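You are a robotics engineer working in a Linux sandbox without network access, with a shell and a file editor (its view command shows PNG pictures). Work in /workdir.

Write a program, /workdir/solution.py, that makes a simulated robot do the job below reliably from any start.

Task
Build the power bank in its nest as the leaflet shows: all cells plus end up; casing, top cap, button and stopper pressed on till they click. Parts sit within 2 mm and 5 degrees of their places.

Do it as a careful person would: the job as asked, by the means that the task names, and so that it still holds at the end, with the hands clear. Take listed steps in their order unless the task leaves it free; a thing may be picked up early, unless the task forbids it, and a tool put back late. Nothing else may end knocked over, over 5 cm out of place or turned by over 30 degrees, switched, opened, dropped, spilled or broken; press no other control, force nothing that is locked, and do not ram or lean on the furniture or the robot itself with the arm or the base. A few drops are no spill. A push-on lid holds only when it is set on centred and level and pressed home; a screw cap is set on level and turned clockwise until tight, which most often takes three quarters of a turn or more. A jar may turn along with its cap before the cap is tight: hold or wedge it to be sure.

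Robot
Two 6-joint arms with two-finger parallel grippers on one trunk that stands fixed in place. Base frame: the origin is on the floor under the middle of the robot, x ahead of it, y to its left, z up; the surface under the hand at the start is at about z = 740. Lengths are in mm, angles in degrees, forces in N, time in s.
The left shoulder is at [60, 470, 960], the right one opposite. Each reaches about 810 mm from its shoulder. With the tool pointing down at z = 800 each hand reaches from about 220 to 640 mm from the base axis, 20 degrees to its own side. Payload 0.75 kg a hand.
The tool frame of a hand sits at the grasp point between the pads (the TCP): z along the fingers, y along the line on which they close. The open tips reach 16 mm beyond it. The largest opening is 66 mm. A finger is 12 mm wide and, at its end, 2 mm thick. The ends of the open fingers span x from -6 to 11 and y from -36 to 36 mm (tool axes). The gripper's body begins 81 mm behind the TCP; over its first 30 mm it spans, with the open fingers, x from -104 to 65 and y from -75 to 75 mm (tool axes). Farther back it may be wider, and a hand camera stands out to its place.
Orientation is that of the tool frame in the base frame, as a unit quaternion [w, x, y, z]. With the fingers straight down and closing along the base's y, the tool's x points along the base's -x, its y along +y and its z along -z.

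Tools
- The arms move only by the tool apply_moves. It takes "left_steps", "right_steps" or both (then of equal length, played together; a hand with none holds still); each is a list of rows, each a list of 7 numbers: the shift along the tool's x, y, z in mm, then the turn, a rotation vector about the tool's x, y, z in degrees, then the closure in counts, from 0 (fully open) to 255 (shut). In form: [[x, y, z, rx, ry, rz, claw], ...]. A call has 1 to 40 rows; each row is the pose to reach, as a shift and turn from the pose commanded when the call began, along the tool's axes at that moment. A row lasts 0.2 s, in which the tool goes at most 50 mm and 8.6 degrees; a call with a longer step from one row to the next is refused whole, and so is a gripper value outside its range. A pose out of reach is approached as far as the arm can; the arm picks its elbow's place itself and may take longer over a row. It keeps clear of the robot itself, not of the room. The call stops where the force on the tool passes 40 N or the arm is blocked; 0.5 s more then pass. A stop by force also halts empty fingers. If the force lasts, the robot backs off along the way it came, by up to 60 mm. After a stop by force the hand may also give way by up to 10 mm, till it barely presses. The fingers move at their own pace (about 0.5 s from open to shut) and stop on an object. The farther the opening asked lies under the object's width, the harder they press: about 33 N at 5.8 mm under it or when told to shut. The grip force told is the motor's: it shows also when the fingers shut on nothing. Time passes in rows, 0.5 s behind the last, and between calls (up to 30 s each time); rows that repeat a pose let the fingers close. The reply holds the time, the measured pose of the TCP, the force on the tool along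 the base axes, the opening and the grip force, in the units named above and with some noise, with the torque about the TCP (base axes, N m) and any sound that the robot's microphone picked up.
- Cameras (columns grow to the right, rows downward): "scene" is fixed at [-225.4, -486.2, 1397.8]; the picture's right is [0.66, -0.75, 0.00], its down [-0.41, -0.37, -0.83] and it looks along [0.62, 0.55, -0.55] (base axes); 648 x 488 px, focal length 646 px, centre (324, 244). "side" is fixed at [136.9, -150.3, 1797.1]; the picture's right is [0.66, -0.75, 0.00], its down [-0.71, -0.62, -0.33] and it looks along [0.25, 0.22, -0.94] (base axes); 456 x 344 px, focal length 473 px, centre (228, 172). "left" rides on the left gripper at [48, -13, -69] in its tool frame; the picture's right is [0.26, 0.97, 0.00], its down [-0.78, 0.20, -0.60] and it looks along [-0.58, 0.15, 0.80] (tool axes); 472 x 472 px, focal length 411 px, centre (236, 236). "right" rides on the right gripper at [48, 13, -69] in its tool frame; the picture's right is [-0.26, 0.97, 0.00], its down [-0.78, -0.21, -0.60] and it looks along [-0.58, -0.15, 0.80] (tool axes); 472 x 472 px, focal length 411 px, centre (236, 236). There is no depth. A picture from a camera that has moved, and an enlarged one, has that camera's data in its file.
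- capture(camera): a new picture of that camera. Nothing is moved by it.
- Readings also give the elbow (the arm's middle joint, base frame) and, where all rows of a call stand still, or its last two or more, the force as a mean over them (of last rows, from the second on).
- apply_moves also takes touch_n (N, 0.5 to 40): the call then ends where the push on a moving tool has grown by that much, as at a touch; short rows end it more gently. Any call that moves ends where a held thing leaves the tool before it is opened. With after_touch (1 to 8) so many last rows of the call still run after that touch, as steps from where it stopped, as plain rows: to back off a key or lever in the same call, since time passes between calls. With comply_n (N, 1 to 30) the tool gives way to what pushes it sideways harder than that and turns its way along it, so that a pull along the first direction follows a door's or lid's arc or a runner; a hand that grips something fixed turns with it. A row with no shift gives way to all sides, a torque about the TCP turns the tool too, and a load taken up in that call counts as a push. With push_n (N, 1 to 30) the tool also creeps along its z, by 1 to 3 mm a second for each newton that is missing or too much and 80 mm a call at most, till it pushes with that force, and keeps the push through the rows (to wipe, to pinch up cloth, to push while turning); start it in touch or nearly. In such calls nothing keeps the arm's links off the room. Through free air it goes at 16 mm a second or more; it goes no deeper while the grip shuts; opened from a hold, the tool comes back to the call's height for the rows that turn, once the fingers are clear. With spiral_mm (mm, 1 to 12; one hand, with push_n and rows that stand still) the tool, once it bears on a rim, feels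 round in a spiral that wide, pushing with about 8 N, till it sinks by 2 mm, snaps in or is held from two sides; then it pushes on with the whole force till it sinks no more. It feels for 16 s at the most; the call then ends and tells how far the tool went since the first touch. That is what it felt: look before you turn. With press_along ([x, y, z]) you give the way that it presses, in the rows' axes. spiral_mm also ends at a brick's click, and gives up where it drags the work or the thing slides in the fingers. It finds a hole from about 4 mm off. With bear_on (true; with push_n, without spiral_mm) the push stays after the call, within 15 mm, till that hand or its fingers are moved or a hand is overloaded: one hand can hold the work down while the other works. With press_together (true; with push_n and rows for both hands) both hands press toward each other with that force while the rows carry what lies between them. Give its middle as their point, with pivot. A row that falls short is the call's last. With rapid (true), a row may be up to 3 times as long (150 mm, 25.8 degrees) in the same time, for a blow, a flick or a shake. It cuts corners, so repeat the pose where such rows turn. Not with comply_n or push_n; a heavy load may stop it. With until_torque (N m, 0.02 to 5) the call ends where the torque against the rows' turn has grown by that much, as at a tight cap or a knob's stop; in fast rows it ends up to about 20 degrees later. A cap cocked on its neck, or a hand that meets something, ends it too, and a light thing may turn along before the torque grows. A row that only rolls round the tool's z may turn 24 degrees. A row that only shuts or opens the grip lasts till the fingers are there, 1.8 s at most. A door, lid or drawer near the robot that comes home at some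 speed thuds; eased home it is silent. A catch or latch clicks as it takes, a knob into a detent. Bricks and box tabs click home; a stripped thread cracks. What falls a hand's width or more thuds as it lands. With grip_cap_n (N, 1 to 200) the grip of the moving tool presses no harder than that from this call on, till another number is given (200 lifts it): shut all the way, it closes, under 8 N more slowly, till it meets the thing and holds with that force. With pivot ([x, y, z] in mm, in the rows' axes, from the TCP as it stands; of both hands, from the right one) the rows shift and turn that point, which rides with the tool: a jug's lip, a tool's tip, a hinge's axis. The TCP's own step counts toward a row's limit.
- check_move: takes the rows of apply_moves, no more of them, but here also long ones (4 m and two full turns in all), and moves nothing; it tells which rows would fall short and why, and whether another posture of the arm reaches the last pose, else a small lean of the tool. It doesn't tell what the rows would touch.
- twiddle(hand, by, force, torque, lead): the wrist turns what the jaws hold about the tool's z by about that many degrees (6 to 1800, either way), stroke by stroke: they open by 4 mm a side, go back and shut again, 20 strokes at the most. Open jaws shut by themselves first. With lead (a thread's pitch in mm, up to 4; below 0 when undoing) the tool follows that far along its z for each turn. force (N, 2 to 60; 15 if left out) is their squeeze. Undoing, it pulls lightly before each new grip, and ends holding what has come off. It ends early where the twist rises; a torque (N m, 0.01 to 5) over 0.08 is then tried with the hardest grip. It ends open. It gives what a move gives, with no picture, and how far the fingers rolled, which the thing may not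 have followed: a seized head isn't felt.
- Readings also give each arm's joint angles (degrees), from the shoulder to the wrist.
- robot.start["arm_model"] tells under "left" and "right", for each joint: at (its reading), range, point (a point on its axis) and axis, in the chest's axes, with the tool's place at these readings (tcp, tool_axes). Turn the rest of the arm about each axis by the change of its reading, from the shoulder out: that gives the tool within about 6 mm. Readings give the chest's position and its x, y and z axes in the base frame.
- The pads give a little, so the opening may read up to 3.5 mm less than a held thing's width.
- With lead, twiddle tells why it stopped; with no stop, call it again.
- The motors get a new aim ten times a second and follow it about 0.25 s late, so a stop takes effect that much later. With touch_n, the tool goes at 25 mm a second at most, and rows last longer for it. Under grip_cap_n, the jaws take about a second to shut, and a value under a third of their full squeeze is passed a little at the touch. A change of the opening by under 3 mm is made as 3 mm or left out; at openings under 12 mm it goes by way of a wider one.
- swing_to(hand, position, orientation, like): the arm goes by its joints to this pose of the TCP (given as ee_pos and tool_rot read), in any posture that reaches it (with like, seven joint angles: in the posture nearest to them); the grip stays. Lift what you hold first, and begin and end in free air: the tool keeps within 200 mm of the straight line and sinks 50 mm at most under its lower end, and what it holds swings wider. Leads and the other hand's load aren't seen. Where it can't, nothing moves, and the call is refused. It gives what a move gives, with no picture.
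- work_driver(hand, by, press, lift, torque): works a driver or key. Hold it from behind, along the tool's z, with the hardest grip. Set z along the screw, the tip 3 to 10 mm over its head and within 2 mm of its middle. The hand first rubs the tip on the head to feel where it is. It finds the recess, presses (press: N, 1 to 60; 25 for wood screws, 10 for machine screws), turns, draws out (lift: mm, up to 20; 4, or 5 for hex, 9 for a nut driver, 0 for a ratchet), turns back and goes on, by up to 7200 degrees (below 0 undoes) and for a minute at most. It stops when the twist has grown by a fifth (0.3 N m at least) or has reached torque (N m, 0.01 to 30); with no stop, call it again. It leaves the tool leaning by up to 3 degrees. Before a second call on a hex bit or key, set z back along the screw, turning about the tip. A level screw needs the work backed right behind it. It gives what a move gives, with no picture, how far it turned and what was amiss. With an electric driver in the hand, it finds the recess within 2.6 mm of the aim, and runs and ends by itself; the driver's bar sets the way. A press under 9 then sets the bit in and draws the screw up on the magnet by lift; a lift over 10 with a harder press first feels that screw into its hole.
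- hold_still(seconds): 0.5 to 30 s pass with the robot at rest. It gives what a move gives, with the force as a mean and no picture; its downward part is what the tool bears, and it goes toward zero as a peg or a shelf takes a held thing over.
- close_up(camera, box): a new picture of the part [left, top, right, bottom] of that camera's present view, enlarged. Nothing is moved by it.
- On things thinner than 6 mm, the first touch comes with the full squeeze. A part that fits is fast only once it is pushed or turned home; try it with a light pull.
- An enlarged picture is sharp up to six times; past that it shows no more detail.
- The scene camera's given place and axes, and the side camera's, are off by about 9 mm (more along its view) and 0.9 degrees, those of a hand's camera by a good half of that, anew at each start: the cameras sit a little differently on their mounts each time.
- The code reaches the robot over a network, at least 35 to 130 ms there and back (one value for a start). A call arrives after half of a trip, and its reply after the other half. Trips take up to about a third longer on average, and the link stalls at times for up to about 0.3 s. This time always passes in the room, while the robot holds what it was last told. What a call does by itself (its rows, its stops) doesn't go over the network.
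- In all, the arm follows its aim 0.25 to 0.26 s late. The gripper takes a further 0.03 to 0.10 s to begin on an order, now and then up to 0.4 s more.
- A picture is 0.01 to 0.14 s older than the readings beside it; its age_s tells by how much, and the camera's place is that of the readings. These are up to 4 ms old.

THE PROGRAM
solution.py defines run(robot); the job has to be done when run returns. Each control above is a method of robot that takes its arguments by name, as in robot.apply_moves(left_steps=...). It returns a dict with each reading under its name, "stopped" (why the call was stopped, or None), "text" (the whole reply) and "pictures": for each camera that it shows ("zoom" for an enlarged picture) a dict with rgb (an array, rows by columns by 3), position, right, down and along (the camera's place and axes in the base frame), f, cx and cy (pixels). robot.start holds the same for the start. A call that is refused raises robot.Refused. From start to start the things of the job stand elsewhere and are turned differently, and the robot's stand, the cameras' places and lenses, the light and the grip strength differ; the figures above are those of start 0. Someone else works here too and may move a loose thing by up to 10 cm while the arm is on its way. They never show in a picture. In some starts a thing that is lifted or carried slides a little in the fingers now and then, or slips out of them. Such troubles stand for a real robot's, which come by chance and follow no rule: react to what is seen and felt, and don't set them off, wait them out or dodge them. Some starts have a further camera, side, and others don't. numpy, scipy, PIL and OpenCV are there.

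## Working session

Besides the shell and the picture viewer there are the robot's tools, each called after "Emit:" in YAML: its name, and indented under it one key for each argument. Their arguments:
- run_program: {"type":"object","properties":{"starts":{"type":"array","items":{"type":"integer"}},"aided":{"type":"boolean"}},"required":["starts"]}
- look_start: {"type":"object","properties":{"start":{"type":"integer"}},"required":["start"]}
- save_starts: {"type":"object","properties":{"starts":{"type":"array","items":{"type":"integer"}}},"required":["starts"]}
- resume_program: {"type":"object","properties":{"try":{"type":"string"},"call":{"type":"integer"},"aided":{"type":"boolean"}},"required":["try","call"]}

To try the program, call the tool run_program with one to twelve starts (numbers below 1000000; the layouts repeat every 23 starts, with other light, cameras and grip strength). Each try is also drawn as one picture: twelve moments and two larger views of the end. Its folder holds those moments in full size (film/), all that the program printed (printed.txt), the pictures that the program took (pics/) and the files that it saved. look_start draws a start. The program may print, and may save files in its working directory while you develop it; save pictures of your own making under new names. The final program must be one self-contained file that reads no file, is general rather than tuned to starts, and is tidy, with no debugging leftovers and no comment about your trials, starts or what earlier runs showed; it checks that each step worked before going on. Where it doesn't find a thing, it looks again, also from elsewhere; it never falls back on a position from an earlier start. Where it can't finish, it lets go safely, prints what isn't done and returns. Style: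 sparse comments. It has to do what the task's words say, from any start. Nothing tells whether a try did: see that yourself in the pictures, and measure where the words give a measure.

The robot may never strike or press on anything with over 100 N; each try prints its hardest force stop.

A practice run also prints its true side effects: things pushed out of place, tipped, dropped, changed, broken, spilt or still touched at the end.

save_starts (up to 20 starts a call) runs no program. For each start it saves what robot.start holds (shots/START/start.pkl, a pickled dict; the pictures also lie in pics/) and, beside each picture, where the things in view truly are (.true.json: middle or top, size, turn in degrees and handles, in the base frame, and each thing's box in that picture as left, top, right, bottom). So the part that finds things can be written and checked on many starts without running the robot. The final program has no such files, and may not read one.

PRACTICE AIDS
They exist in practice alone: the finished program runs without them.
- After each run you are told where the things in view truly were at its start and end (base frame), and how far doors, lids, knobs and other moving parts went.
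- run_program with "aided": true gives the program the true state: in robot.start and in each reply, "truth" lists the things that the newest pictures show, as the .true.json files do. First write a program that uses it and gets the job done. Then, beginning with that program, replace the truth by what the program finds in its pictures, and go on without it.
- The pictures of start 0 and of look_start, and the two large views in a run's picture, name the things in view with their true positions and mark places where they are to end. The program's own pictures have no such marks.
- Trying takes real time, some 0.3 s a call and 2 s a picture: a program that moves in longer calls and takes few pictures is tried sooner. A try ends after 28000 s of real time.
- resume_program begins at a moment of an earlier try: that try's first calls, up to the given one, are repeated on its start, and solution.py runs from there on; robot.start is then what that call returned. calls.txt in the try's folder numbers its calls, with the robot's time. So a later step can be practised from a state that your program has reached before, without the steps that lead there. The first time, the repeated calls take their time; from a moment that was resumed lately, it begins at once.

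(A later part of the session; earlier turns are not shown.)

```bash
cd /workdir; sed -n 1,345p src/l_work.py
```

```text
# ---------------------------------------------------------------- the steps of the leaflet

# A rim that a part meets at some height over its seat: the play there along and across the nest,
# how hard the part may be rubbed about on it, and whose rim it is.
Gate = collections.namedtuple('Gate', 'height play rub guide', defaults=(0, None))


class Step:
    """A part, what it goes on, its seat there and the gates on the way.

    The fingertips can land at the height rim over the seat; the part may then still be spare too high.
    A part that cannot be held nearly all the way in goes in at a slope, one end first.
    """

    def __init__(self, kind, base, seat, gates, rim=-99, spare=0, slope=0, clicks=False):
        self.kind, self.base, self.seat, self.gates = kind, base, pose(seat), gates
        self.rim, self.spare, self.slope, self.clicks = rim, spare, slope, clicks


STEPS = [
    Step('bottom cap', 'nest', (0, 0, 0), [Gate(8.7, (0.6, 1.0), 4.5)]),
    Step('green plate', 'bottom cap', (0, 0, 4), [Gate(7, (1.0, 0.3))], rim=7, spare=2, slope=9),
    Step('black holder', 'bottom cap', (0, 0, 5.6), [Gate(5.4, (0.45, 0.45), 4.5)], rim=5.4, spare=1.5),
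    *[Step('cell', 'black holder', (k * PITCH, 0, 0.8), [Gate(11.2, (0.55, 0.55), 3)]) for k in range(-2, 3)],
    Step('orange holder', 'black holder', (0, 0, 56.1), [Gate(9.1, (0.7, 0.7), 2.2, 'cell')]),
    Step('red plate', 'orange holder', (0, 0, 10.25), [Gate(4.75, (0.45, 0.45))], rim=0, spare=3),
    Step('board', 'orange holder', (0, 0, 11.85), [Gate(3.15, (0.45, 0.45))], rim=-1.6, spare=1.9),
    Step('casing', 'bottom cap', (0, 0, 4),
         [Gate(73, (0.8, 0.8), 0, 'orange holder'), Gate(13.6, (0.9, 0.9), 7.5), Gate(7, (0.7, 0.7), 7.5)], clicks=True),
    Step('top cap', 'casing', (0, 0, 76.8), [Gate(5.2, (0.55, 0.55), 4.5)], rim=5.2, spare=2.2, clicks=True),
    Step('button', 'top cap', (32, 0, 5.15), [Gate(4.9, (0.6, 0.6), 3)], rim=4.85, spare=2.2, clicks=True),
    Step('stopper', 'top cap', (-28, 0, 4.8), [Gate(5.2, (0.6, 0.6), 3)], rim=5.2, spare=2.2, clicks=True),
]
# Parts that shift together within the play of what carries them.
LAYERS = (('nest',), ('bottom cap', 'green plate', 'black holder'), ('cell',), ('orange holder', 'red plate', 'board'),
          ('casing',), ('top cap', *SMALL))
# Thin plates roll out of a hard grip.
LIGHT_GRIP, HARD_GRIP = 5, 200
PUSHES, RUBS = (8, 15, 22, 28, 33), (1.5, 2.2, 3, 4.5, 6, 7.5)
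DITHER = 0.9 * np.array([(0, 0), (0, 0), (0, -1), (0, 1), (1, 0), (-1, 0), (0, -2), (0, 2)])


def sloped(kind, T, slope):
    """The pose T with one end raised, the other still on its level."""
    return T @ pose(abs(np.sin(np.radians(slope))) * SHAPES[kind].hi[0] * EZ, about(1, slope))


def backed(T, distance):
    return T @ pose((0, 0, -distance))


def feet_of(mesh):
    """The corners of a long part's underside, or the middle of a short one's."""
    return np.array([(x * mesh.hi[0], y * mesh.hi[1], 0) for x, y in CORNERS]) if mesh.hi[0] > 45 else np.zeros((1, 3))


class Fitting:
    """Puts the part that an arm holds into its seat, while the other arm watches.

    Meanwhile the nest and what is built in are taken to be where the working arm's camera shows them.
    """

    def __init__(self, job, step, leg):
        self.job, self.rig, self.step, self.leg, self.arm, self.thing = job, job.rig, step, leg, leg.arm, leg.arm.load
        self.home = {thing: thing.T for thing in [job.nest, *job.built]}
        self.place, self.axes, self.gate, self.clicks = job.seat(step), job.nest.T[:3, :3], step.gates[0], job.rig.clicks
        feet = feet_of(self.thing.mesh)
        level = apply(leg.end, feet)[:, 2]
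        self.feet = feet[level < level.min() + 2]
        self.uphill = self.axes.T @ unit((leg.end[:3, 3] - apply(leg.end, self.feet).mean(0)) * (1, 1, 0)) * (step.slope > 0)

    def guides(self):
        """The things that make up the present gate."""
        layer = next(layer for layer in LAYERS if (self.gate.guide or self.step.base) in layer)
        return [thing for thing in self.home if thing.kind in layer]

    def guided(self, T):
        """A planned pose, moved as the guides have turned out to lie."""
        moved = np.array([thing.T @ inv(self.home[thing]) @ T for thing in self.guides()])
        return pose(moved[:, :3, 3].mean(0), moved[0, :3, :3])

    def tool_at(self, height, aside=(0, 0, 0)):
        """The tool pose that has the part so high over its place."""
        return shifted(self.guided(self.leg.end), height * EZ + self.axes @ aside) @ inv(self.arm.grasp)

    def points(self):
        return apply(self.arm.grasp, self.feet)

    def height(self):
        """How high the part's leading corners are over their places."""
        return apply(self.arm.tool(), self.points())[:, 2] - apply(self.leg.end, self.feet)[:, 2]

    def lowest(self):
        """The height at which the fingertips land."""
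        tips = apply(self.tool_at(0), opened(FINGER_ENDS, self.leg.grasp.width))[:, 2].min()
        return max(self.place[2, 3] + self.step.rim - tips, 0)

    def fit_group(self, things, shots, cov):
        """A fit of things as one body, and their middle, whose pose it gives."""
        middle = pose(np.mean([thing.middle() for thing in things], 0))
        group = [(thing.mesh, inv(middle) @ thing.T) for thing in things]
        return Fit(shots, group, middle, cov, self.job.hiding(things, shots), count=400), middle

    def sight(self, things, shots, shift):
        fit, middle = self.fit_group(things, shots, spread((shift, shift * 0.7, 0.3), (0.2, 0.2, shift * 0.6)))
        for thing in things:
            thing.T = levelled(fit.T, middle[2, 3]) @ inv(middle) @ thing.T
        return fit

    def sight_guides(self, shots):
        guides = self.guides()
        fits = [self.sight(group, shots, 0.7) for group in ([[cell] for cell in guides] if self.gate.guide == 'cell' else [guides])]
        if all(fit.points > 100 and fit.score < 0.15 for fit in fits):
            raise Lost('the %s is not in its place' % guides[0].kind)

    def scene(self):
        T = self.arm.tool() @ self.arm.grasp if self.arm.load else self.thing.T
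        return np.r_[box_of(*self.job.part(self.step.base).body()), box_of(self.thing.mesh, T)]

    def shots(self):
        """A picture by the working hand and one by the watching hand, which is put right by how it first showed the stack."""
        own, side = self.rig.shot(self.arm), self.rig.shot(self.watcher, self.scene())
        if self.correction is None:
            told = side.T
            for things, cov in ((list(self.home), spread(1.2, 0.3)), (self.guides(), spread(0.4, 0.12))):
                fit, middle = self.fit_group(things, [side], cov)
                side.T = middle @ inv(fit.T) @ side.T
            self.correction = side.T @ inv(told)
        else:
            side.T = self.correction @ side.T
        return [own, side]

    def look(self):
        shots = self.shots()
        self.sight_guides(shots)
        self.job.sight_load(self.arm, shots)
        return shots

    def approach(self):
        job, arm, rig = self.job, self.arm, self.rig
        others = [thing for thing in job.built if thing.kind == self.thing.kind]
        away = -4 * sum(np.sign(x) for thing in others if abs(x := (inv(self.place) @ thing.T)[0, 3]) < 1.5 * PITCH)
        entry = max(self.gate.height, *(box_of(*t.body())[:, 2].max() - self.place[2, 3] for t in self.home if t not in others))
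        job.travel(arm, arm.joints(reachable(arm, self.tool_at(entry + 21, (away, 34, 0)))))
        shot = rig.shot(arm)
        job.sight_load(arm, [shot])
        self.sight(list(self.home), [shot], 1.5)
        self.sight_guides([shot])
        rig.line(arm, self.tool_at(entry + 17, (away, 0, 0)), 12)
        rig.line(arm, self.tool_at(entry + 7, (away / 4, 0, 0)), 5)
        self.watcher, self.correction = job.watch(arm, self.scene()), None
        if job.check_poles(self.thing, self.look()) < 0:
            arm.grasp = inv(arm.tool()) @ self.thing.T
            raise Trouble('the cell is upside down')

    def descend(self, height):
        """Goes down in short stretches that keep the part on its line."""
        start = self.height().mean()
        for level in np.linspace(start, height, int(abs(start - height) / 14) + 2)[1:]:
            self.rig.line(self.arm, self.tool_at(level, 2 * self.uphill), 5, free=False)
            if level > height:
                box = apply(self.arm.grasp, box_of(self.thing.mesh, ALONE))
                self.rig.steer(self.arm, self.tool_at(level), box, (1.2, 1.2, 3), 3, self.axes)
        if start - height > 20:
            self.look()

    def enter(self):
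        """Gets the part past the present gate; where it lands on the rim, feels round, looks again and tries to one side."""
        arm, rig, gate = self.arm, self.rig, self.gate
        depth = max(gate.height - 3.5, self.lowest() - 0.5)
        inside = max(gate.height - 1.9, self.lowest() + 0.9)
        for aside in DITHER:
            q = arm.joints(self.tool_at(gate.height, np.r_[aside, 0] + 2 * self.uphill))
            arc = arm.motion(q, self.points()).mean(0)[:, 1]
            axes = self.axes - np.outer(EZ, arc @ self.axes / arc[2]) * (1, 1, 0)
            rig.steer(arm, arm.tool(q + SHOULDER * 2.5 / arc[2]), self.points(), (*gate.play, 1.1), 10, axes)
            rig.dip(arm, self.points().mean(0), self.height().mean() - depth)
            if self.height().max() > inside and self.thing.kind not in PLATES:
                middle = self.tool_at(self.height().mean(), np.r_[aside, 0])
                rig.bear(arm, middle, self.points().mean(0), 5)
                for sideways in RUBS:
                    if sideways <= gate.rub and self.height().mean() > inside:
                        rig.rub(arm, middle, self.points().mean(0), 5, sideways)
            if self.thing.kind != 'cell' or self.height().max() > inside:
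                self.look()
            if self.height().max() < inside:
                return
            rig.line(arm, shifted(arm.tool(), (gate.height + 4.5 - self.height().min()) * EZ), 4, free=False)
            self.look()
            rig.line(arm, self.tool_at(gate.height + 3, 2 * self.uphill), 4)
        raise Trouble('the %s does not go in' % self.thing.kind)

    def lower(self):
        """Takes the part on down as far as it goes in the hand."""
        arm, rig, low = self.arm, self.rig, self.lowest()
        if self.step.slope:
            for level in np.linspace(self.height().mean(), low + 1, 3)[1:]:
                rig.steer(arm, self.tool_at(level, 2 * self.uphill), self.points(), (1, 0.4, 0.6), 2, self.axes)
            rig.steer(arm, self.tool_at(low + 0.5, -0.5 * self.uphill), self.points(), (0.5, 0.5, 0.7), 4, self.axes)
        elif self.height().mean() > low + 0.5:
            rig.line(arm, self.tool_at(low - 0.7), 3, free=False)
        if self.height().mean() > low + 1.2 and self.thing.kind not in PLATES and not self.step.clicks:
            rig.bear(arm, arm.tool(), self.points().mean(0), 7)
            if self.height().mean() > low + 3.5:
                raise Trouble('the %s jams' % self.thing.kind)

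    def clicked(self):
        return self.rig.clicks > self.clicks

    def press(self, arm, point):
        """Pushes down harder and harder till there is a click."""
        start = arm.tool()
        with contextlib.suppress(Trouble):
            for force in PUSHES:
                if not self.clicked():
                    self.rig.bear(arm, shifted(start, (arm.tool() - start)[2, 3] * EZ), point, force)
        self.rig.bear(arm, arm.tool(), point, 0)

    def seen(self):
        """Where the part lies now that it is let go, and how far its corners are from their places."""
        job, thing, shots = self.job, self.thing, self.shots()
        seat = min(twins_of(thing.kind, self.guided(self.place)), key=lambda T: norm(gap(T, thing.T)[3:]))
        best = job.refit(thing, shots, spread((1.2, 1.2, 0.4), (0.5, 0.5, 1)), seat)
        high, (length, width, _) = self.step.gates[-1].height, thing.mesh.hi
        tilts = [about(axis, sign * min(np.degrees(high / size / 2), 20)) for axis, size in ((0, width), (1, length)) for sign in (-1, 1)]
        for askew in [pose(high * EZ), *(pose(high / 2 * EZ, R) for R in tilts if length > 45)]:
            fit = job.refit(thing, shots, spread(1.5, (3, 1.5, 1.5), self.axes), seat @ askew)
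            if fit.score > best.score + 0.04:
                best = fit
        if best.score < 0.2:
            raise Lost('the %s is gone from its seat' % thing.kind)
        feet = feet_of(thing.mesh)
        thing.T = best.T
        return apply(best.T, feet) - apply(seat, feet)

    def settle(self, off):
        """Nudges a part that lies on a rim toward its place, with a fingertip near its worse end."""
        ends = off.reshape(2, 2, 3).mean(1)
        worse = int(np.argmax(norm(ends)))
        normal = self.thing.T[:3, 2] * (1, 1, 0)
        way = unit(-ends[worse] * (1, 1, 0) / 2 + unit(normal) * min(norm(normal) / 0.03, 1))
        spot = apply(self.thing.T, ((2 * worse - 1) * 42, 0, 2 if self.thing.kind in PLATES else self.thing.mesh.hi[2]))
        arm, _ = self.job.touch(spot)
        self.rig.line(arm, shifted(arm.tool(), way * (norm(ends[worse, :2]) + 2.5) - EZ), 2, free=False)
        self.job.withdraw(arm)

    def review(self):
        """Brings both cameras back to look at the part."""
        self.job.look_over(self.arm, self.thing, self.leg.hold)
        self.watcher, self.correction = self.job.watch(self.arm, self.scene()), None

    def check(self):
        """Makes sure that the part let go lies in its seat, or ready to be pressed home."""
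        limit = self.gate.height - 1.2 if self.step.clicks else 1.8
        for attempt in range(5):
            off = self.seen()
            if off[:, 2].max() < limit or self.clicked():
                return
            if attempt == 4 or self.thing.kind in ('cell', 'casing', *SMALL) or norm(off).max() > 12:
                raise Trouble('the %s is not in its seat' % self.thing.kind)
            self.settle(off)
            self.review()

    def put_in(self):
        job, arm, thing, step = self.job, self.arm, self.thing, self.step
        self.approach()
        for self.gate in step.gates:
            self.descend(self.gate.height + 3)
            self.enter()
        self.lower()
        if step.clicks and self.lowest() < 0.3:
            self.press(arm, self.points().mean(0))
        if thing.kind == 'casing' and not self.clicked():
            raise Trouble('the casing does not click')
        job.let_go(arm, self.leg.release)
        if not self.clicked():
            self.check()
        for _ in range(3):
            if step.clicks and not self.clicked():
                presser, point = job.touch(apply(thing.T, (0, 0, thing.mesh.hi[2])))
                self.press(presser, point)
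                job.withdraw(presser)
        if step.clicks and not self.clicked():
            job.doubts.append('the %s did not click' % thing.kind)

    def run(self):
        try:
            self.put_in()
        finally:
            for thing, T in self.home.items():
                thing.T = T
        self.thing.T, self.thing.step = self.place, self.step
        self.job.loose.remove(self.thing)
        self.job.built.append(self.thing)


# ---------------------------------------------------------------- handling the parts

class Leg:
    """One carry of a part: by which arm and grasp, from which pose to which, and whether that is its seat."""

    def __init__(self, thing, arms, grasps, legs, cost):
        source, target, choice = legs[0]
        self.thing, self.cost, self.last = thing, cost, len(legs) == 1
        self.arm, self.grasp = arms[choice // len(grasps)], grasps[choice % len(grasps)]
        self.start, skew = source.ways[source.way[choice]]
        self.hold = inv(self.start) @ skewed(self.start @ self.grasp.T, *skew)
        self.end = target.ways[target.way[choice]][0]
        self.opening, self.release, self.failures = source.opening[choice], target.opening[choice], 0


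def squared(grasp, planned):
    """A part's pose in the tool frame, centred between the fingers and flat to them as the planned grasp has it."""
    pinch = apply(planned.T, TIP)
    R = turn_onto(grasp[:3, :3] @ planned.T[:3, 1], EY) @ grasp[:3, :3]
    return pose(apply(grasp, pinch) * (1, 0, 1) - R @ pinch, R)


class Builder(Table):

    def __init__(self, robot):
        super().__init__(robot)
        self.leg, self.stale, self.doubts = None, True, []

    def part(self, kind):
        return next(thing for thing in [self.nest] + self.built if thing.kind == kind)

    def seat(self, step):
        return self.part(step.base).T @ step.seat

    def steps_left(self):
        return [step for step in STEPS if all(thing.step is not step for thing in self.built)]

    def outlook(self, thing, without):
        """The step for a thing, its seat, and the heights of the stack and of all else when its turn has come."""
        steps, stack = self.steps_left(), list(self.built)
        own = [step for step in steps if step.kind == thing.kind]
        step = own[0 if own[0] is steps[0] else -1]
        for coming in steps[:steps.index(step) + 1]:
            stack.append(Thing(coming.kind, next(t for t in [self.nest] + stack if t.kind == coming.base).T @ coming.seat))
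        gone = {earlier.kind for earlier in steps[:steps.index(step)]} - {thing.kind}
        rest = self.heights([thing, *without, *self.built, *(t for t in self.loose if t.kind in gone)])
        return step, stack[-1].T, height_map([t.body() for t in stack[:-1]]), rest
```

```bash
cd /workdir; sed -n 346,660p src/l_work.py; cat dev/hooks.py dev/guard.py dev/b.sh
```

```text
    def route(self, thing, aside=False, later=False, without=(), held=None):
        """The first leg of the best way for a thing to its seat, or None.

        aside: by way of a spot on the table; later: as it would be when its turn has come; held: the leg that has it in hand.
        """
        step, seat, stack, rest = self.outlook(thing, without)
        then, grasps = np.maximum(stack, rest), list(grasps_of(thing.kind))
        now = then if later else self.heights([thing, *without])
        if held:
            T = inv(held.arm.grasp)
            grasps.append(Grasp(apply(T, TIP), T[:3, :3], 0, held.grasp.width, 0, held.grasp.last))
        goal = Station([sloped(thing.kind, T, slope) for T in twins_of(thing.kind, seat) for slope in {step.slope, -step.slope}])
        floor = np.maximum(stack if thing.kind == 'cell' else seat[2, 3] + step.rim - step.spare, rest).astype(np.float32)
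        rate_stations(self.arms, grasps, [goal], Room(then, floor))
        goal.cost[~np.tile([grasp.last for grasp in grasps], 2)] = np.inf
        stops = None
        for skews in (SQUARE,) if held else (SQUARE, ASKEW):
            start = Station(twins_of(thing.kind, thing.T), skews=skews)
            rate_stations(self.arms, grasps, [start], Room(now))
            if held:
                start.cost[:] = np.inf
                start.cost[(self.arms.index(held.arm) + 1) * len(grasps) - 1] = 0
            cost, legs = cheapest_route(start, [], goal, not aside)
            if cost > 6.5 and np.isfinite(start.cost).any():
                stops = self.stops(thing.kind, grasps, np.maximum(now, then)) if stops is None else stops
                cost, legs = cheapest_route(start, stops, goal, not aside)
            if legs:
                return Leg(thing, self.arms, grasps, legs, cost)

    def spots(self, heights, radius, near):
        """Free places on the table, away from the nest."""
        area = self.area & (norm(GRID_POINTS - self.nest.T[:2, 3]) > 70)
        return free_spots(heights, area, radius + 12, near) or free_spots(heights, area, radius, near)

    def stops(self, kind, grasps, heights):
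        radius = norm((SHAPES[kind].hi - SHAPES[kind].lo)[[0, 2]]) / 2 + 6
        stops = stations_at(kind, self.spots(heights, radius, (self.nest.T[0, 3] - 130, self.nest.T[1, 3] / 2)))
        if stops:
            rate_stations(self.arms, grasps, stops, Room(heights))
        return stops

    def in_nest(self, thing):
        return np.all(np.abs(apply(inv(self.nest.T) @ thing.T, thing.mesh.skin)[:, :2]) < (60, 20), 1).any()

    def best_leg(self, things, aside):
        """The cheapest carry of one of the things, or else of a neighbour that is in their way."""
        legs = [leg for thing in things if (leg := self.route(thing, aside))]
        if legs:
            return min(legs, key=lambda leg: leg.cost)
        for thing in things:
            spacing = {other: min(norm(other.middle() - X) for X in (thing.middle(), self.nest.T[:3, 3]))
                       for other in self.loose if other is not thing}
            near = sorted(spacing, key=spacing.get)[:6]
            for blockers in [[other] for other in near] + [near]:
                if self.route(thing, aside, without=blockers):
                    for other in blockers:
                        if leg := self.route(other, aside=True):
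                            return leg

    def choose(self):
        """What to carry next: what lies in the nest, what the stack will put out of reach, or the part whose turn it is."""
        kind = self.steps_left()[0].kind
        due, inside = [t for t in self.loose if t.kind == kind], [t for t in self.loose if self.in_nest(t)]
        if not due:
            raise Lost('no %s is in sight' % kind)
        if inside and (leg := self.best_leg(inside, len(inside) > 1 or inside[0] not in due)):
            return leg
        for thing in self.loose:
            if thing.kind != kind and not thing.can_wait:
                thing.can_wait, waiting = True, self.route(thing, later=True)
                if not waiting or waiting.cost > 14:
                    leg = self.route(thing, aside=True) if waiting else self.best_leg([thing], True)
                    if leg and (not waiting or leg.cost < waiting.cost):
                        thing.can_wait = False
                        return leg
        leg = self.best_leg(due, False)
        if not leg:
            self.lose(due[0])
        return leg

    def look_over(self, arm, thing, hold):
        """Takes the arm to where it sees the whole thing, near to where it will grip it."""
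        room, X = self.room(), box_of(*thing.body())
        is_long = thing.mesh.hi[0] > 45
        shifts = itertools.product((45, 60, 30) if is_long else (0, 20, -15), (0, 20, -20) if is_long else (40, -40, 25, -25), (-55, -80))
        T = reachable(arm, shifted(thing.T @ hold @ pose(list(shifts)), 15 * EZ))
        for share in (0.85, 0.45):
            q = self.viewpoints(arm, T, X, room, share)
            if not len(q):
                q = self.viewpoints(arm, orbit(arm, thing.middle(), (140, 240), (0, 45)), X, room, share)
                q = q[np.argsort(np.abs(q - arm.joints(thing.T @ hold)).max(1))]
            if len(q):
                arm.opening = 66
                return self.travel(arm, q[0], room)
        self.travel(arm, arm.joints(T[0]), room)

    def pick(self, leg):
        """Takes the thing up, unless a close look shows that the plan no longer holds."""
        arm, rig, thing = leg.arm, self.rig, leg.thing
        thing.T = leg.start
        self.look_over(arm, thing, leg.hold)
        shots = [rig.shot(arm)]
        poses = [thing.T, thing.turned(HALF_TURN)][:1 + (thing.kind in ('board', 'top cap'))]
        cov = spread((2, 2, 1.2), 3 if thing.kind in SMALL else (1, 1, 2))
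        fit = max((self.locate(thing, shots, cov, T) for T in poses), key=lambda fit: fit.score)
        if fit.score < LEAST_SCORE / (1 + self.misses(thing)):
            self.lose(thing)
        change, thing.T = gap(fit.T, thing.T), fit.T
        if self.check_poles(thing, shots) < 0 or norm(change[:3]) > 5 or norm(change[3:]) > 8:
            return
        near = reachable(arm, backed(thing.T @ leg.hold, 24))
        if norm(gap(near, arm.tool())[3:]) < 10:
            rig.line(arm, near, 18, wait=1)
        else:
            self.travel(arm, arm.joints(near), self.room([thing]))
        shots.append(rig.shot(arm))
        again = self.refit(thing, shots[1:], spread(1, 1))
        if again.points > 60 and again.score < 0.4 * fit.score:
            self.lose(thing)
        thing.T = self.refit(thing, shots, spread(1, (0.5, 0.5, 1))).T
        goal = thing.T @ leg.hold
        rig.grip(arm, leg.opening)
        rig.line(arm, backed(goal, 1), 6)
        rig.steer(arm, goal, TIP[None], (1.5, 1.0, 0.6), 8, levelled(goal, 0)[:3, :3])
        if thing.kind in PLATES and apply(leg.grasp.T, FINGER_ENDS)[:, 2].min() > 0:
            rig.dip(arm, TIP, 1.5)
        taken = inv(arm.tool()) @ thing.T
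        for _ in range(4):
            rig.grip(arm, 0, grip_cap_n=LIGHT_GRIP if thing.kind in PLATES else HARD_GRIP)
            if arm.squeeze > 2.5:
                break
        if not -4.5 < arm.width - leg.grasp.width < 3:
            rig.grip(arm, leg.opening)
            self.withdraw(arm)
            self.lose(thing)
        self.loose.remove(thing)
        arm.load, arm.grasp, self.leg = thing, squared(taken, leg.grasp), leg

    def sight_load(self, arm, shots):
        """Sees how the load sits in the fingers."""
        thing = arm.load
        thing.T = arm.tool() @ arm.grasp
        cov = spread((1, 0.6, 1), (2 if thing.kind in PLATES else 0.7, 1.5, 0.8), arm.tool()[:3, :3])
        fit = self.locate(thing, shots, cov, arm.tool() @ squared(arm.grasp, self.leg.grasp))
        if fit.points > 60 and fit.score < 0.17:
            self.leg.failures += 1
            raise Trouble('the %s is not seen in the hand' % thing.kind)
        thing.T, arm.grasp = fit.T, inv(arm.tool()) @ fit.T

    def watch(self, worker, X):
        """Brings the other arm to where it sees the points X from the front."""
        arm, room, front = self.other(worker), self.room(), bearing(self.nest.T[:3, 1])
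        low = Room(self.heights(), np.where(norm(GRID_POINTS - X.mean(0)[:2]) < 62, TABLE, self.heights()))
        for share, leeway, slants in ((0.85, 60, (42, 64)), (0.6, 100, (25, 64))):
            T = np.r_[orbit(arm, X.mean(0), (210, 380), slants, (front - leeway, front + leeway), 12000), arm.tool()[None]]
            q = self.viewpoints(arm, T, X, low, share)
            q = q[between_arms(arm, q, worker) > 55]
            sight = X.mean(0) - (arm.tool(q) @ arm.lens())[:, :3, 3]
            cost = (norm(sight) / 150 + (np.degrees(np.arcsin(unit(sight * (1, 1, 0)) @ self.nest.T[:3, 0])) / 35) ** 2
                    + ((angle(sight, -EZ) - 54) / 14) ** 2 + np.minimum(np.abs(q - arm.q).max(1), 40) / 60 + strain(q) / 3)
            for best in q[np.argsort(cost)[:12]]:
                if np.abs(best - arm.q).max() < 0.01:
                    return arm
                path = self.rig.course(arm, best, room)
                if between_arms(arm, path, worker).min() > 30:
                    arm.opening = 66
                    self.rig.follow({arm: path}, wait=1)
                    return arm
        raise Trouble('the nest cannot be watched')

    def touch(self, X):
        """Sets the shut fingertips of a hand lightly on the point X; tells the arm and the point on it that touches."""
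        room, options = Room(self.heights(), np.full(EXTENT, TABLE, np.float32)), []
        turns = np.array(list(itertools.product(range(0, 360, 15), range(-40, 41, 5))), float)
        R = self.nest.T[:3, :3] @ about(2, turns[:, 0]) @ DOWN @ about(1, turns[:, 1])
        points = TIP + 4.5 * np.outer(np.clip(-R[:, 2, 0] / 0.08, -1, 1), EX)
        T = pose(X - (R @ points[..., None])[..., 0], R)
        for arm in self.arms:
            cost = rate_tool(arm, T, np.zeros(len(T)), room)[0] + (turns[:, 1] / 25) ** 2 + np.abs(R[:, :, 1] @ self.nest.T[:3, 0])
            options.append((cost.min(), arm, cost.argmin()))
        cost, arm, k = min(options, key=lambda option: option[0])
        if not np.isfinite(cost):
            raise Trouble('out of reach')
        self.travel(arm, arm.joints(shifted(T[k], 14 * EZ)))
        self.rig.grip(arm, 0, grip_cap_n=HARD_GRIP)
        self.rig.line(arm, shifted(T[k], 3 * EZ), 5)
        self.rig.steer(arm, shifted(T[k], 2.5 * EZ), points[k][None], (0.7, 0.7, 1), 6, self.nest.T[:3, :3])
        self.rig.dip(arm, points[k], apply(arm.tool(), points[k])[2] - X[2] + 1.5)
        return arm, points[k]

    def withdraw(self, arm):
        """Backs an empty hand out the way it came."""
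        self.rig.line(arm, reachable(arm, backed(arm.tool(), 40)), 10, free=False)

    def rise(self, arm):
        """Lifts the hand and its load straight up till they are clear of everything under them."""
        room = self.room()
        need = np.clip(22 - room.over(room.tight, arm.tool(), hand_points(arm)), 0, 110)
        if need > 8:
            self.rig.line(arm, shifted(arm.tool(), max(need, 25) * EZ), 8, free=False)

    def let_go(self, arm, opening):
        """Eases off any push, opens the fingers and backs away; the load is a loose thing again."""
        thing = arm.load
        thing.T = arm.tool() @ arm.grasp
        self.rig.grip(arm, arm.opening)
        arm.load = None
        self.loose.append(thing)
        self.rig.grip(arm, opening)
        self.withdraw(arm)

    def put_down(self, leg):
        """Sets the load on the table, to be taken again later or in another way."""
        arm, rig, thing = leg.arm, self.rig, leg.thing
        self.travel(arm, arm.joints(reachable(arm, shifted(leg.end, 25 * EZ) @ inv(arm.grasp))))
        self.sight_load(arm, [rig.shot(arm)])
        rig.line(arm, shifted(leg.end, 4 * EZ) @ inv(arm.grasp), 8)
        rig.line(arm, shifted(leg.end, -1.5 * EZ) @ inv(arm.grasp), 2.5, free=False)
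        self.let_go(arm, leg.release)
        thing.T = pose((*thing.T[:2, 3], leg.end[2, 3]), leg.end[:3, :3])
        thing.examined, thing.can_wait = thing.kind not in SMALL, True

    def abandon(self, arm):
        """Opens the hand just over a free spot, whatever it may still hold."""
        heights, T = self.heights(), arm.tool()
        drop = apply(T, hand_points(arm))[:, 2].min() - T[2, 3]
        for spot in self.spots(heights, 45, (T[:2, 3] + (350, 150 * arm.side)) / 2):
            low = pose(spot + (4 - drop) * EZ, T[:3, :3])
            if np.isfinite(strain(arm.joints(low))) and Room(heights).for_hand(low, 66) > 3:
                self.travel(arm, arm.joints(reachable(arm, shifted(low, 25 * EZ))))
                self.rig.line(arm, low, 6, free=False)
                break
        arm.load, self.stale = None, True
        self.rig.grip(arm, min(arm.width + 20, 66))
        self.rise(arm)

    def deliver(self, leg):
        """Takes the load to its seat or to the table; plans anew if it has slid in the fingers or did not go in."""
        arm, thing = leg.arm, leg.thing
        self.rise(arm)
        if arm.width < min(0.8, leg.grasp.width - 4.5):
            arm.load = None
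            raise Lost('the %s has slipped out' % thing.kind)
        if arm.width < leg.grasp.width - 4.5 or leg.failures > 3:
            return self.abandon(arm)
        self.sight_load(arm, [self.rig.shot(arm)])
        slide = gap(inv(arm.grasp), leg.grasp.T)
        if leg.failures or self.stale or norm(slide[:3]) > 4 or norm(slide[3:]) > 6:
            due = thing.kind == self.steps_left()[0].kind and not any(map(self.in_nest, self.loose))
            self.leg = self.route(thing, aside=not due or self.stale or leg.failures > 1, held=leg)
            if not self.leg:
                return self.abandon(arm)
            self.leg.failures, leg = leg.failures, self.leg
        leg.failures += 1
        if leg.last:
            Fitting(self, self.steps_left()[0], leg).run()
        else:
            self.put_down(leg)

    def steady(self):
        """Gets an arm that was stopped into free air, where its commanded pose can be set again."""
        for arm in self.arms:
            if not arm.aim_known:
                self.rise(arm)
                self.rig.anchor(arm)

    def advance(self):
        self.steady()
        unknown = [thing for thing in self.loose if not thing.examined]
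        if any(arm.load for arm in self.arms):
            self.deliver(self.leg)
        elif self.stale:
            if self.built:
                self.audit()
            self.survey()
            self.stale = False
        elif unknown:
            self.examine(unknown[0])
        else:
            self.pick(self.choose())

    def build(self):
        setbacks = 0
        for _ in range(250):
            if not self.steps_left():
                return
            try:
                self.advance()
            except Exception as trouble:
                self.stale |= type(trouble) is not Trouble
                setbacks += 1
                if setbacks > 30:
                    raise

    def finish(self):
        """Lets go of anything held and takes both hands clear."""
        self.steady()
        for arm in self.arms:
            if arm.load:
                self.rise(arm)
                self.abandon(arm)
        for arm in sorted(self.arms, key=lambda arm: -arm.tool()[2, 3]):
            self.park(arm, self.room())


def run(robot):
    job = Builder(robot)
    for stage in (job.build, job.finish):
        try:
            stage()
        except Exception as trouble:
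            print('Gave up:', trouble)
    for note in job.doubts + ['the %s is not built in' % step.kind for step in job.steps_left()]:
        print('Not done:', note)


# ------------------------------------------------ dev hooks
import pickle,time,sys,traceback,os,re,resource
np.set_printoptions(precision=2,suppress=True,linewidth=200)
_LOG=open('log.txt','w',buffering=1); _N=[0]; _TRUTH={}; _PIC=[0]; _T0=time.time(); _JOB=[None]; _SIM=[0]
_KIND={'bottom cap':'bottom cap','green contact plate':'green plate','black cell holder':'black holder','round cell':'cell','orange cell holder':'orange holder','red contact plate':'red plate','control board':'board','outer casing':'casing','top cap':'top cap','power button':'button','dust stopper':'stopper'}
def say(*a): print('[%d]'%_N[0],*a,file=_LOG)
class Spy:
    def __init__(s,r): s._r=r; s.start=r.start; s.Refused=r.Refused
    def __getattr__(s,name):
        f=getattr(s._r,name)
        def g(**kw):
            if os.path.exists('/workdir/STOP') or os.path.exists('STOP'): raise KeyboardInterrupt('stop file')
            try: r=f(**kw)
            finally: _N[0]+=1
            _SIM[0]=r.get('time',_SIM[0])
            if name in('capture','close_up'):
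                _TRUTH['now']=r.get('truth',[])
                if re.search('sound|click|thud',r['text']): say('PICTEXT',r['text'][-200:])
            else:
                h=[k[:-6] for k in kw if k.endswith('_steps')] or [kw.get('hand','left')]; o={k:v for k,v in kw.items() if not k.endswith('_steps') and name!='swing_to'}
                extra=[l for l in r['text'].split('\n') if not re.match(r'(time|left_|right_|chest|stops so far|(left|right) joints allow)',l) and l.strip()]
                for a in h[:1]:
                    print('   %d t%.0f %s n%d'%(_N[0],r['time'],a[0],len(kw.get(a+'_steps',[]))),r[a+'_ee_pos'],'F',r[a+'_contact_force'],'w',r[a+'_grip_width'],r[a+'_gripper_force'],o or '',*(['EXTRA',' | '.join(extra)] if extra else []),file=_LOG)
            return r
        return g
def truth_of(kind,X):
    c=[t for t in _TRUTH.get('now',[]) if _KIND.get(t['name'],t['name'])==kind]
    t=min(c,key=lambda t:norm(np.subtract(t['centre'],X)),default=None)
    return t and 'TRUE %s yaw %g tilt %g'%([int(c) for c in t['centre']],t['yaw'],t['tilt']) or ''
def told(T,mesh):
    return '%s yaw %.1f tilt %.1f'%(apply(T,(mesh.lo+mesh.hi)/2).round(1),np.degrees(np.arctan2(T[1,0],T[0,0])),angle(T[:3,2],EZ))
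def _wrap(cls,name,before=None,after=None):
    f=getattr(cls,name)
    def g(self,*a,**k):
        if before: before(self,*a,**k)
        r=f(self,*a,**k)
        if after: after(self,r,*a,**k)
        return r
    setattr(cls,name,g)
def _fit(tag,t,f): say(tag,t.kind,'s%.2f n%d'%(f.score,f.points),'moved',gap(f.T,t.T).round(1),told(f.T,t.mesh),truth_of(t.kind,t.middle()))
_wrap(Table,'locate',after=lambda s,f,t,*a,**k:_fit('locate',t,f))
_wrap(Fitting,'fit_group',after=lambda s,r,things,shots,cov:say('stack',len(things),things[-1].kind,len(shots),'s%.2f n%d'%(r[0].score,r[0].points),gap(r[0].T,r[1]).round(1)))
_wrap(Fitting,'look',after=lambda s,r:say('LOOK',s.thing.kind,'h',s.height().round(1),'off',(s.axes.T@(apply(s.arm.tool(),s.points())-apply(s.tool_at(0),s.points())).T)[:2,[0,-1]].round(1).tolist()))
_wrap(Fitting,'seen',after=lambda s,off:say('SEEN',s.thing.kind,'z',off[:,2].round(1),'xy',(off@s.axes)[[0,-1],:2].round(1).tolist(),truth_of(s.thing.kind,s.thing.middle())))
_wrap(Fitting,'enter',after=lambda s,r:say('ENTERED',s.thing.kind,s.gate.height,s.height().round(1),'low %.1f'%s.lowest()))
_wrap(Fitting,'lower',after=lambda s,r:say('LOWERED',s.thing.kind,s.height().round(1)))
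_wrap(Fitting,'press',after=lambda s,r,*a:say('PRESSED',s.thing.kind,s.clicked()))
_wrap(Fitting,'settle',before=lambda s,off:say('SETTLE',s.thing.kind))
_wrap(Fitting,'run',after=lambda s,r:say('BUILT',s.thing.kind,len(s.job.built),'sim %.0f real %.0f cpu %.0f mem %d'%(_SIM[0],time.time()-_T0,time.process_time(),resource.getrusage(0).ru_maxrss/1024)))
_wrap(Rig,'dip',before=lambda s,*a:say('DIP'))
_wrap(Table,'examine',after=lambda s,r,t:(t.kind in(*SMALL,'casing') or t.kind=='cell' and t.T[2,2]<.95) and say('EXAMINED',t.kind,told(t.T,t.mesh),truth_of(t.kind,t.middle())))
_wrap(Table,'check_poles',after=lambda s,r,t,sh:t.kind=='cell' and say('poles',r))
_wrap(Table,'take_stock',after=lambda s,r,sh:say('STOCK',len(s.loose),'; '.join('%s %s %.0f'%(t.kind,t.middle().round().astype(int),angle(t.T[:3,2],EZ)) for t in s.loose)))
_wrap(Table,'audit',after=lambda s,r:say('AUDIT',len(s.built)))
_wrap(Builder,'pick',before=lambda s,l:say('PICK',l.thing.kind,l.arm.name,'cost %.1f'%l.cost,'last' if l.last else 'ASIDE %s'%l.end[:3,3].round(),'at',apply(l.grasp.T,TIP).round(1),'z',l.grasp.T[:3,2].round(2),l.opening,l.release))
_wrap(Builder,'abandon',before=lambda s,a:say('ABANDON'))
_wrap(Builder,'put_down',before=lambda s,l:say('PUT',l.thing.kind))
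class _P(pickle.Pickler):
    def persistent_id(s,o):
        if isinstance(o,type) and globals().get(o.__name__) is o: return('c',o.__name__)
        if isinstance(o,Spy): return('r',)
        if isinstance(o,Mesh): return('m',next(k for k,v in SHAPES.items() if v is o))
        if isinstance(o,Step): return('s',STEPS.index(o))
        if isinstance(o,np.ndarray) and o.ndim==3 and o.size>2e5: return('z',)
def save(job):
    import gzip; os.makedirs('st',exist_ok=True)
    with gzip.open('st/%04d.pkl'%_N[0],'wb',1) as f: _P(f).dump(job)
def restore(robot,path):
    import gzip
    class U(pickle.Unpickler):
        def persistent_load(s,p): return {'c':lambda:globals()[p[1]],'r':lambda:robot,'m':lambda:SHAPES[p[1]],'s':lambda:STEPS[p[1]],'z':lambda:None}[p[0]]()
    job=_JOB[0]=U(gzip.open(path)).load(); _N[0]=int(path[-8:-4])
    if robot: job.rig.take(robot.start)
    for t in job.built: t.T=job.seat(t.step)
    return job
_advance=Builder.advance
def advance(self):
    save(self)
    try: _advance(self)
    except Exception as e:
        say('TROUBLE',repr(e),'in',[f.name for f in traceback.extract_tb(e.__traceback__) if f.name not in('g','advance')][-4:])
        if not isinstance(e,Trouble): say('BUG',traceback.format_exc())
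        _N.append(0)
        if len(_N)>MAXTROUBLE or not isinstance(e,Trouble) and len(_N)>3: raise KeyboardInterrupt('too many troubles')
        raise
Builder.advance=advance; MAXTROUBLE=12
def _keep(self,s,arm,X=None):
    os.makedirs('shots',exist_ok=True); job=_JOB[0]
    pickle.dump(dict(rgb=cv2.imencode('.png',s.rgb)[1],f=s.f,centre=s.centre,T=s.T,arm=arm.name,balance=s.balance,fingers=[[T for m,T in a.fingers()] for a in self.arms],truth=_TRUTH.get('now'),
        things=[(t.kind,t.T) for t in job.loose+job.built+job.furniture],load=[(a.load.kind,a.tool()@a.grasp) for a in self.arms if a.load]),open('shots/%04d.pkl'%_N[0],'wb'))
_wrap(Rig,'shot',after=_keep)
_wrap(Builder,'__init__',after=lambda s,r,robot:_JOB.__setitem__(0,s))
_run=run
def run(robot):
    _guard(LIMIT); robot=Spy(robot)
    try:
        if robot.start['time']>0:
            job=restore(robot,next(p for p in open('/workdir/dev/RESUME').read().split() if '_'+os.getcwd().split('_')[-1]+'/' in p)); job.build(); job.finish(); print(job.doubts,[s.kind for s in job.steps_left()])
        else: _run(robot)
    except KeyboardInterrupt as e: print('aborted',e)
    say('END',len(_JOB[0].built),'sim %.0f real %.0f'%(_SIM[0],time.time()-_T0))
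LIMIT=4500
import signal,os,threading,time as _time
def _guard(limit):
    def boom(*a): raise KeyboardInterrupt('watchdog')
    try: signal.signal(signal.SIGALRM,boom); signal.alarm(int(limit))
    except ValueError: print('no alarm')
    t=threading.Timer(limit+40,lambda:os._exit(3)); t.daemon=True; t.start()
#!/bin/bash
cd /workdir; rm -f STOP; dev/build.sh src/*.py dev/guard.py dev/hooks.py "$@"
```

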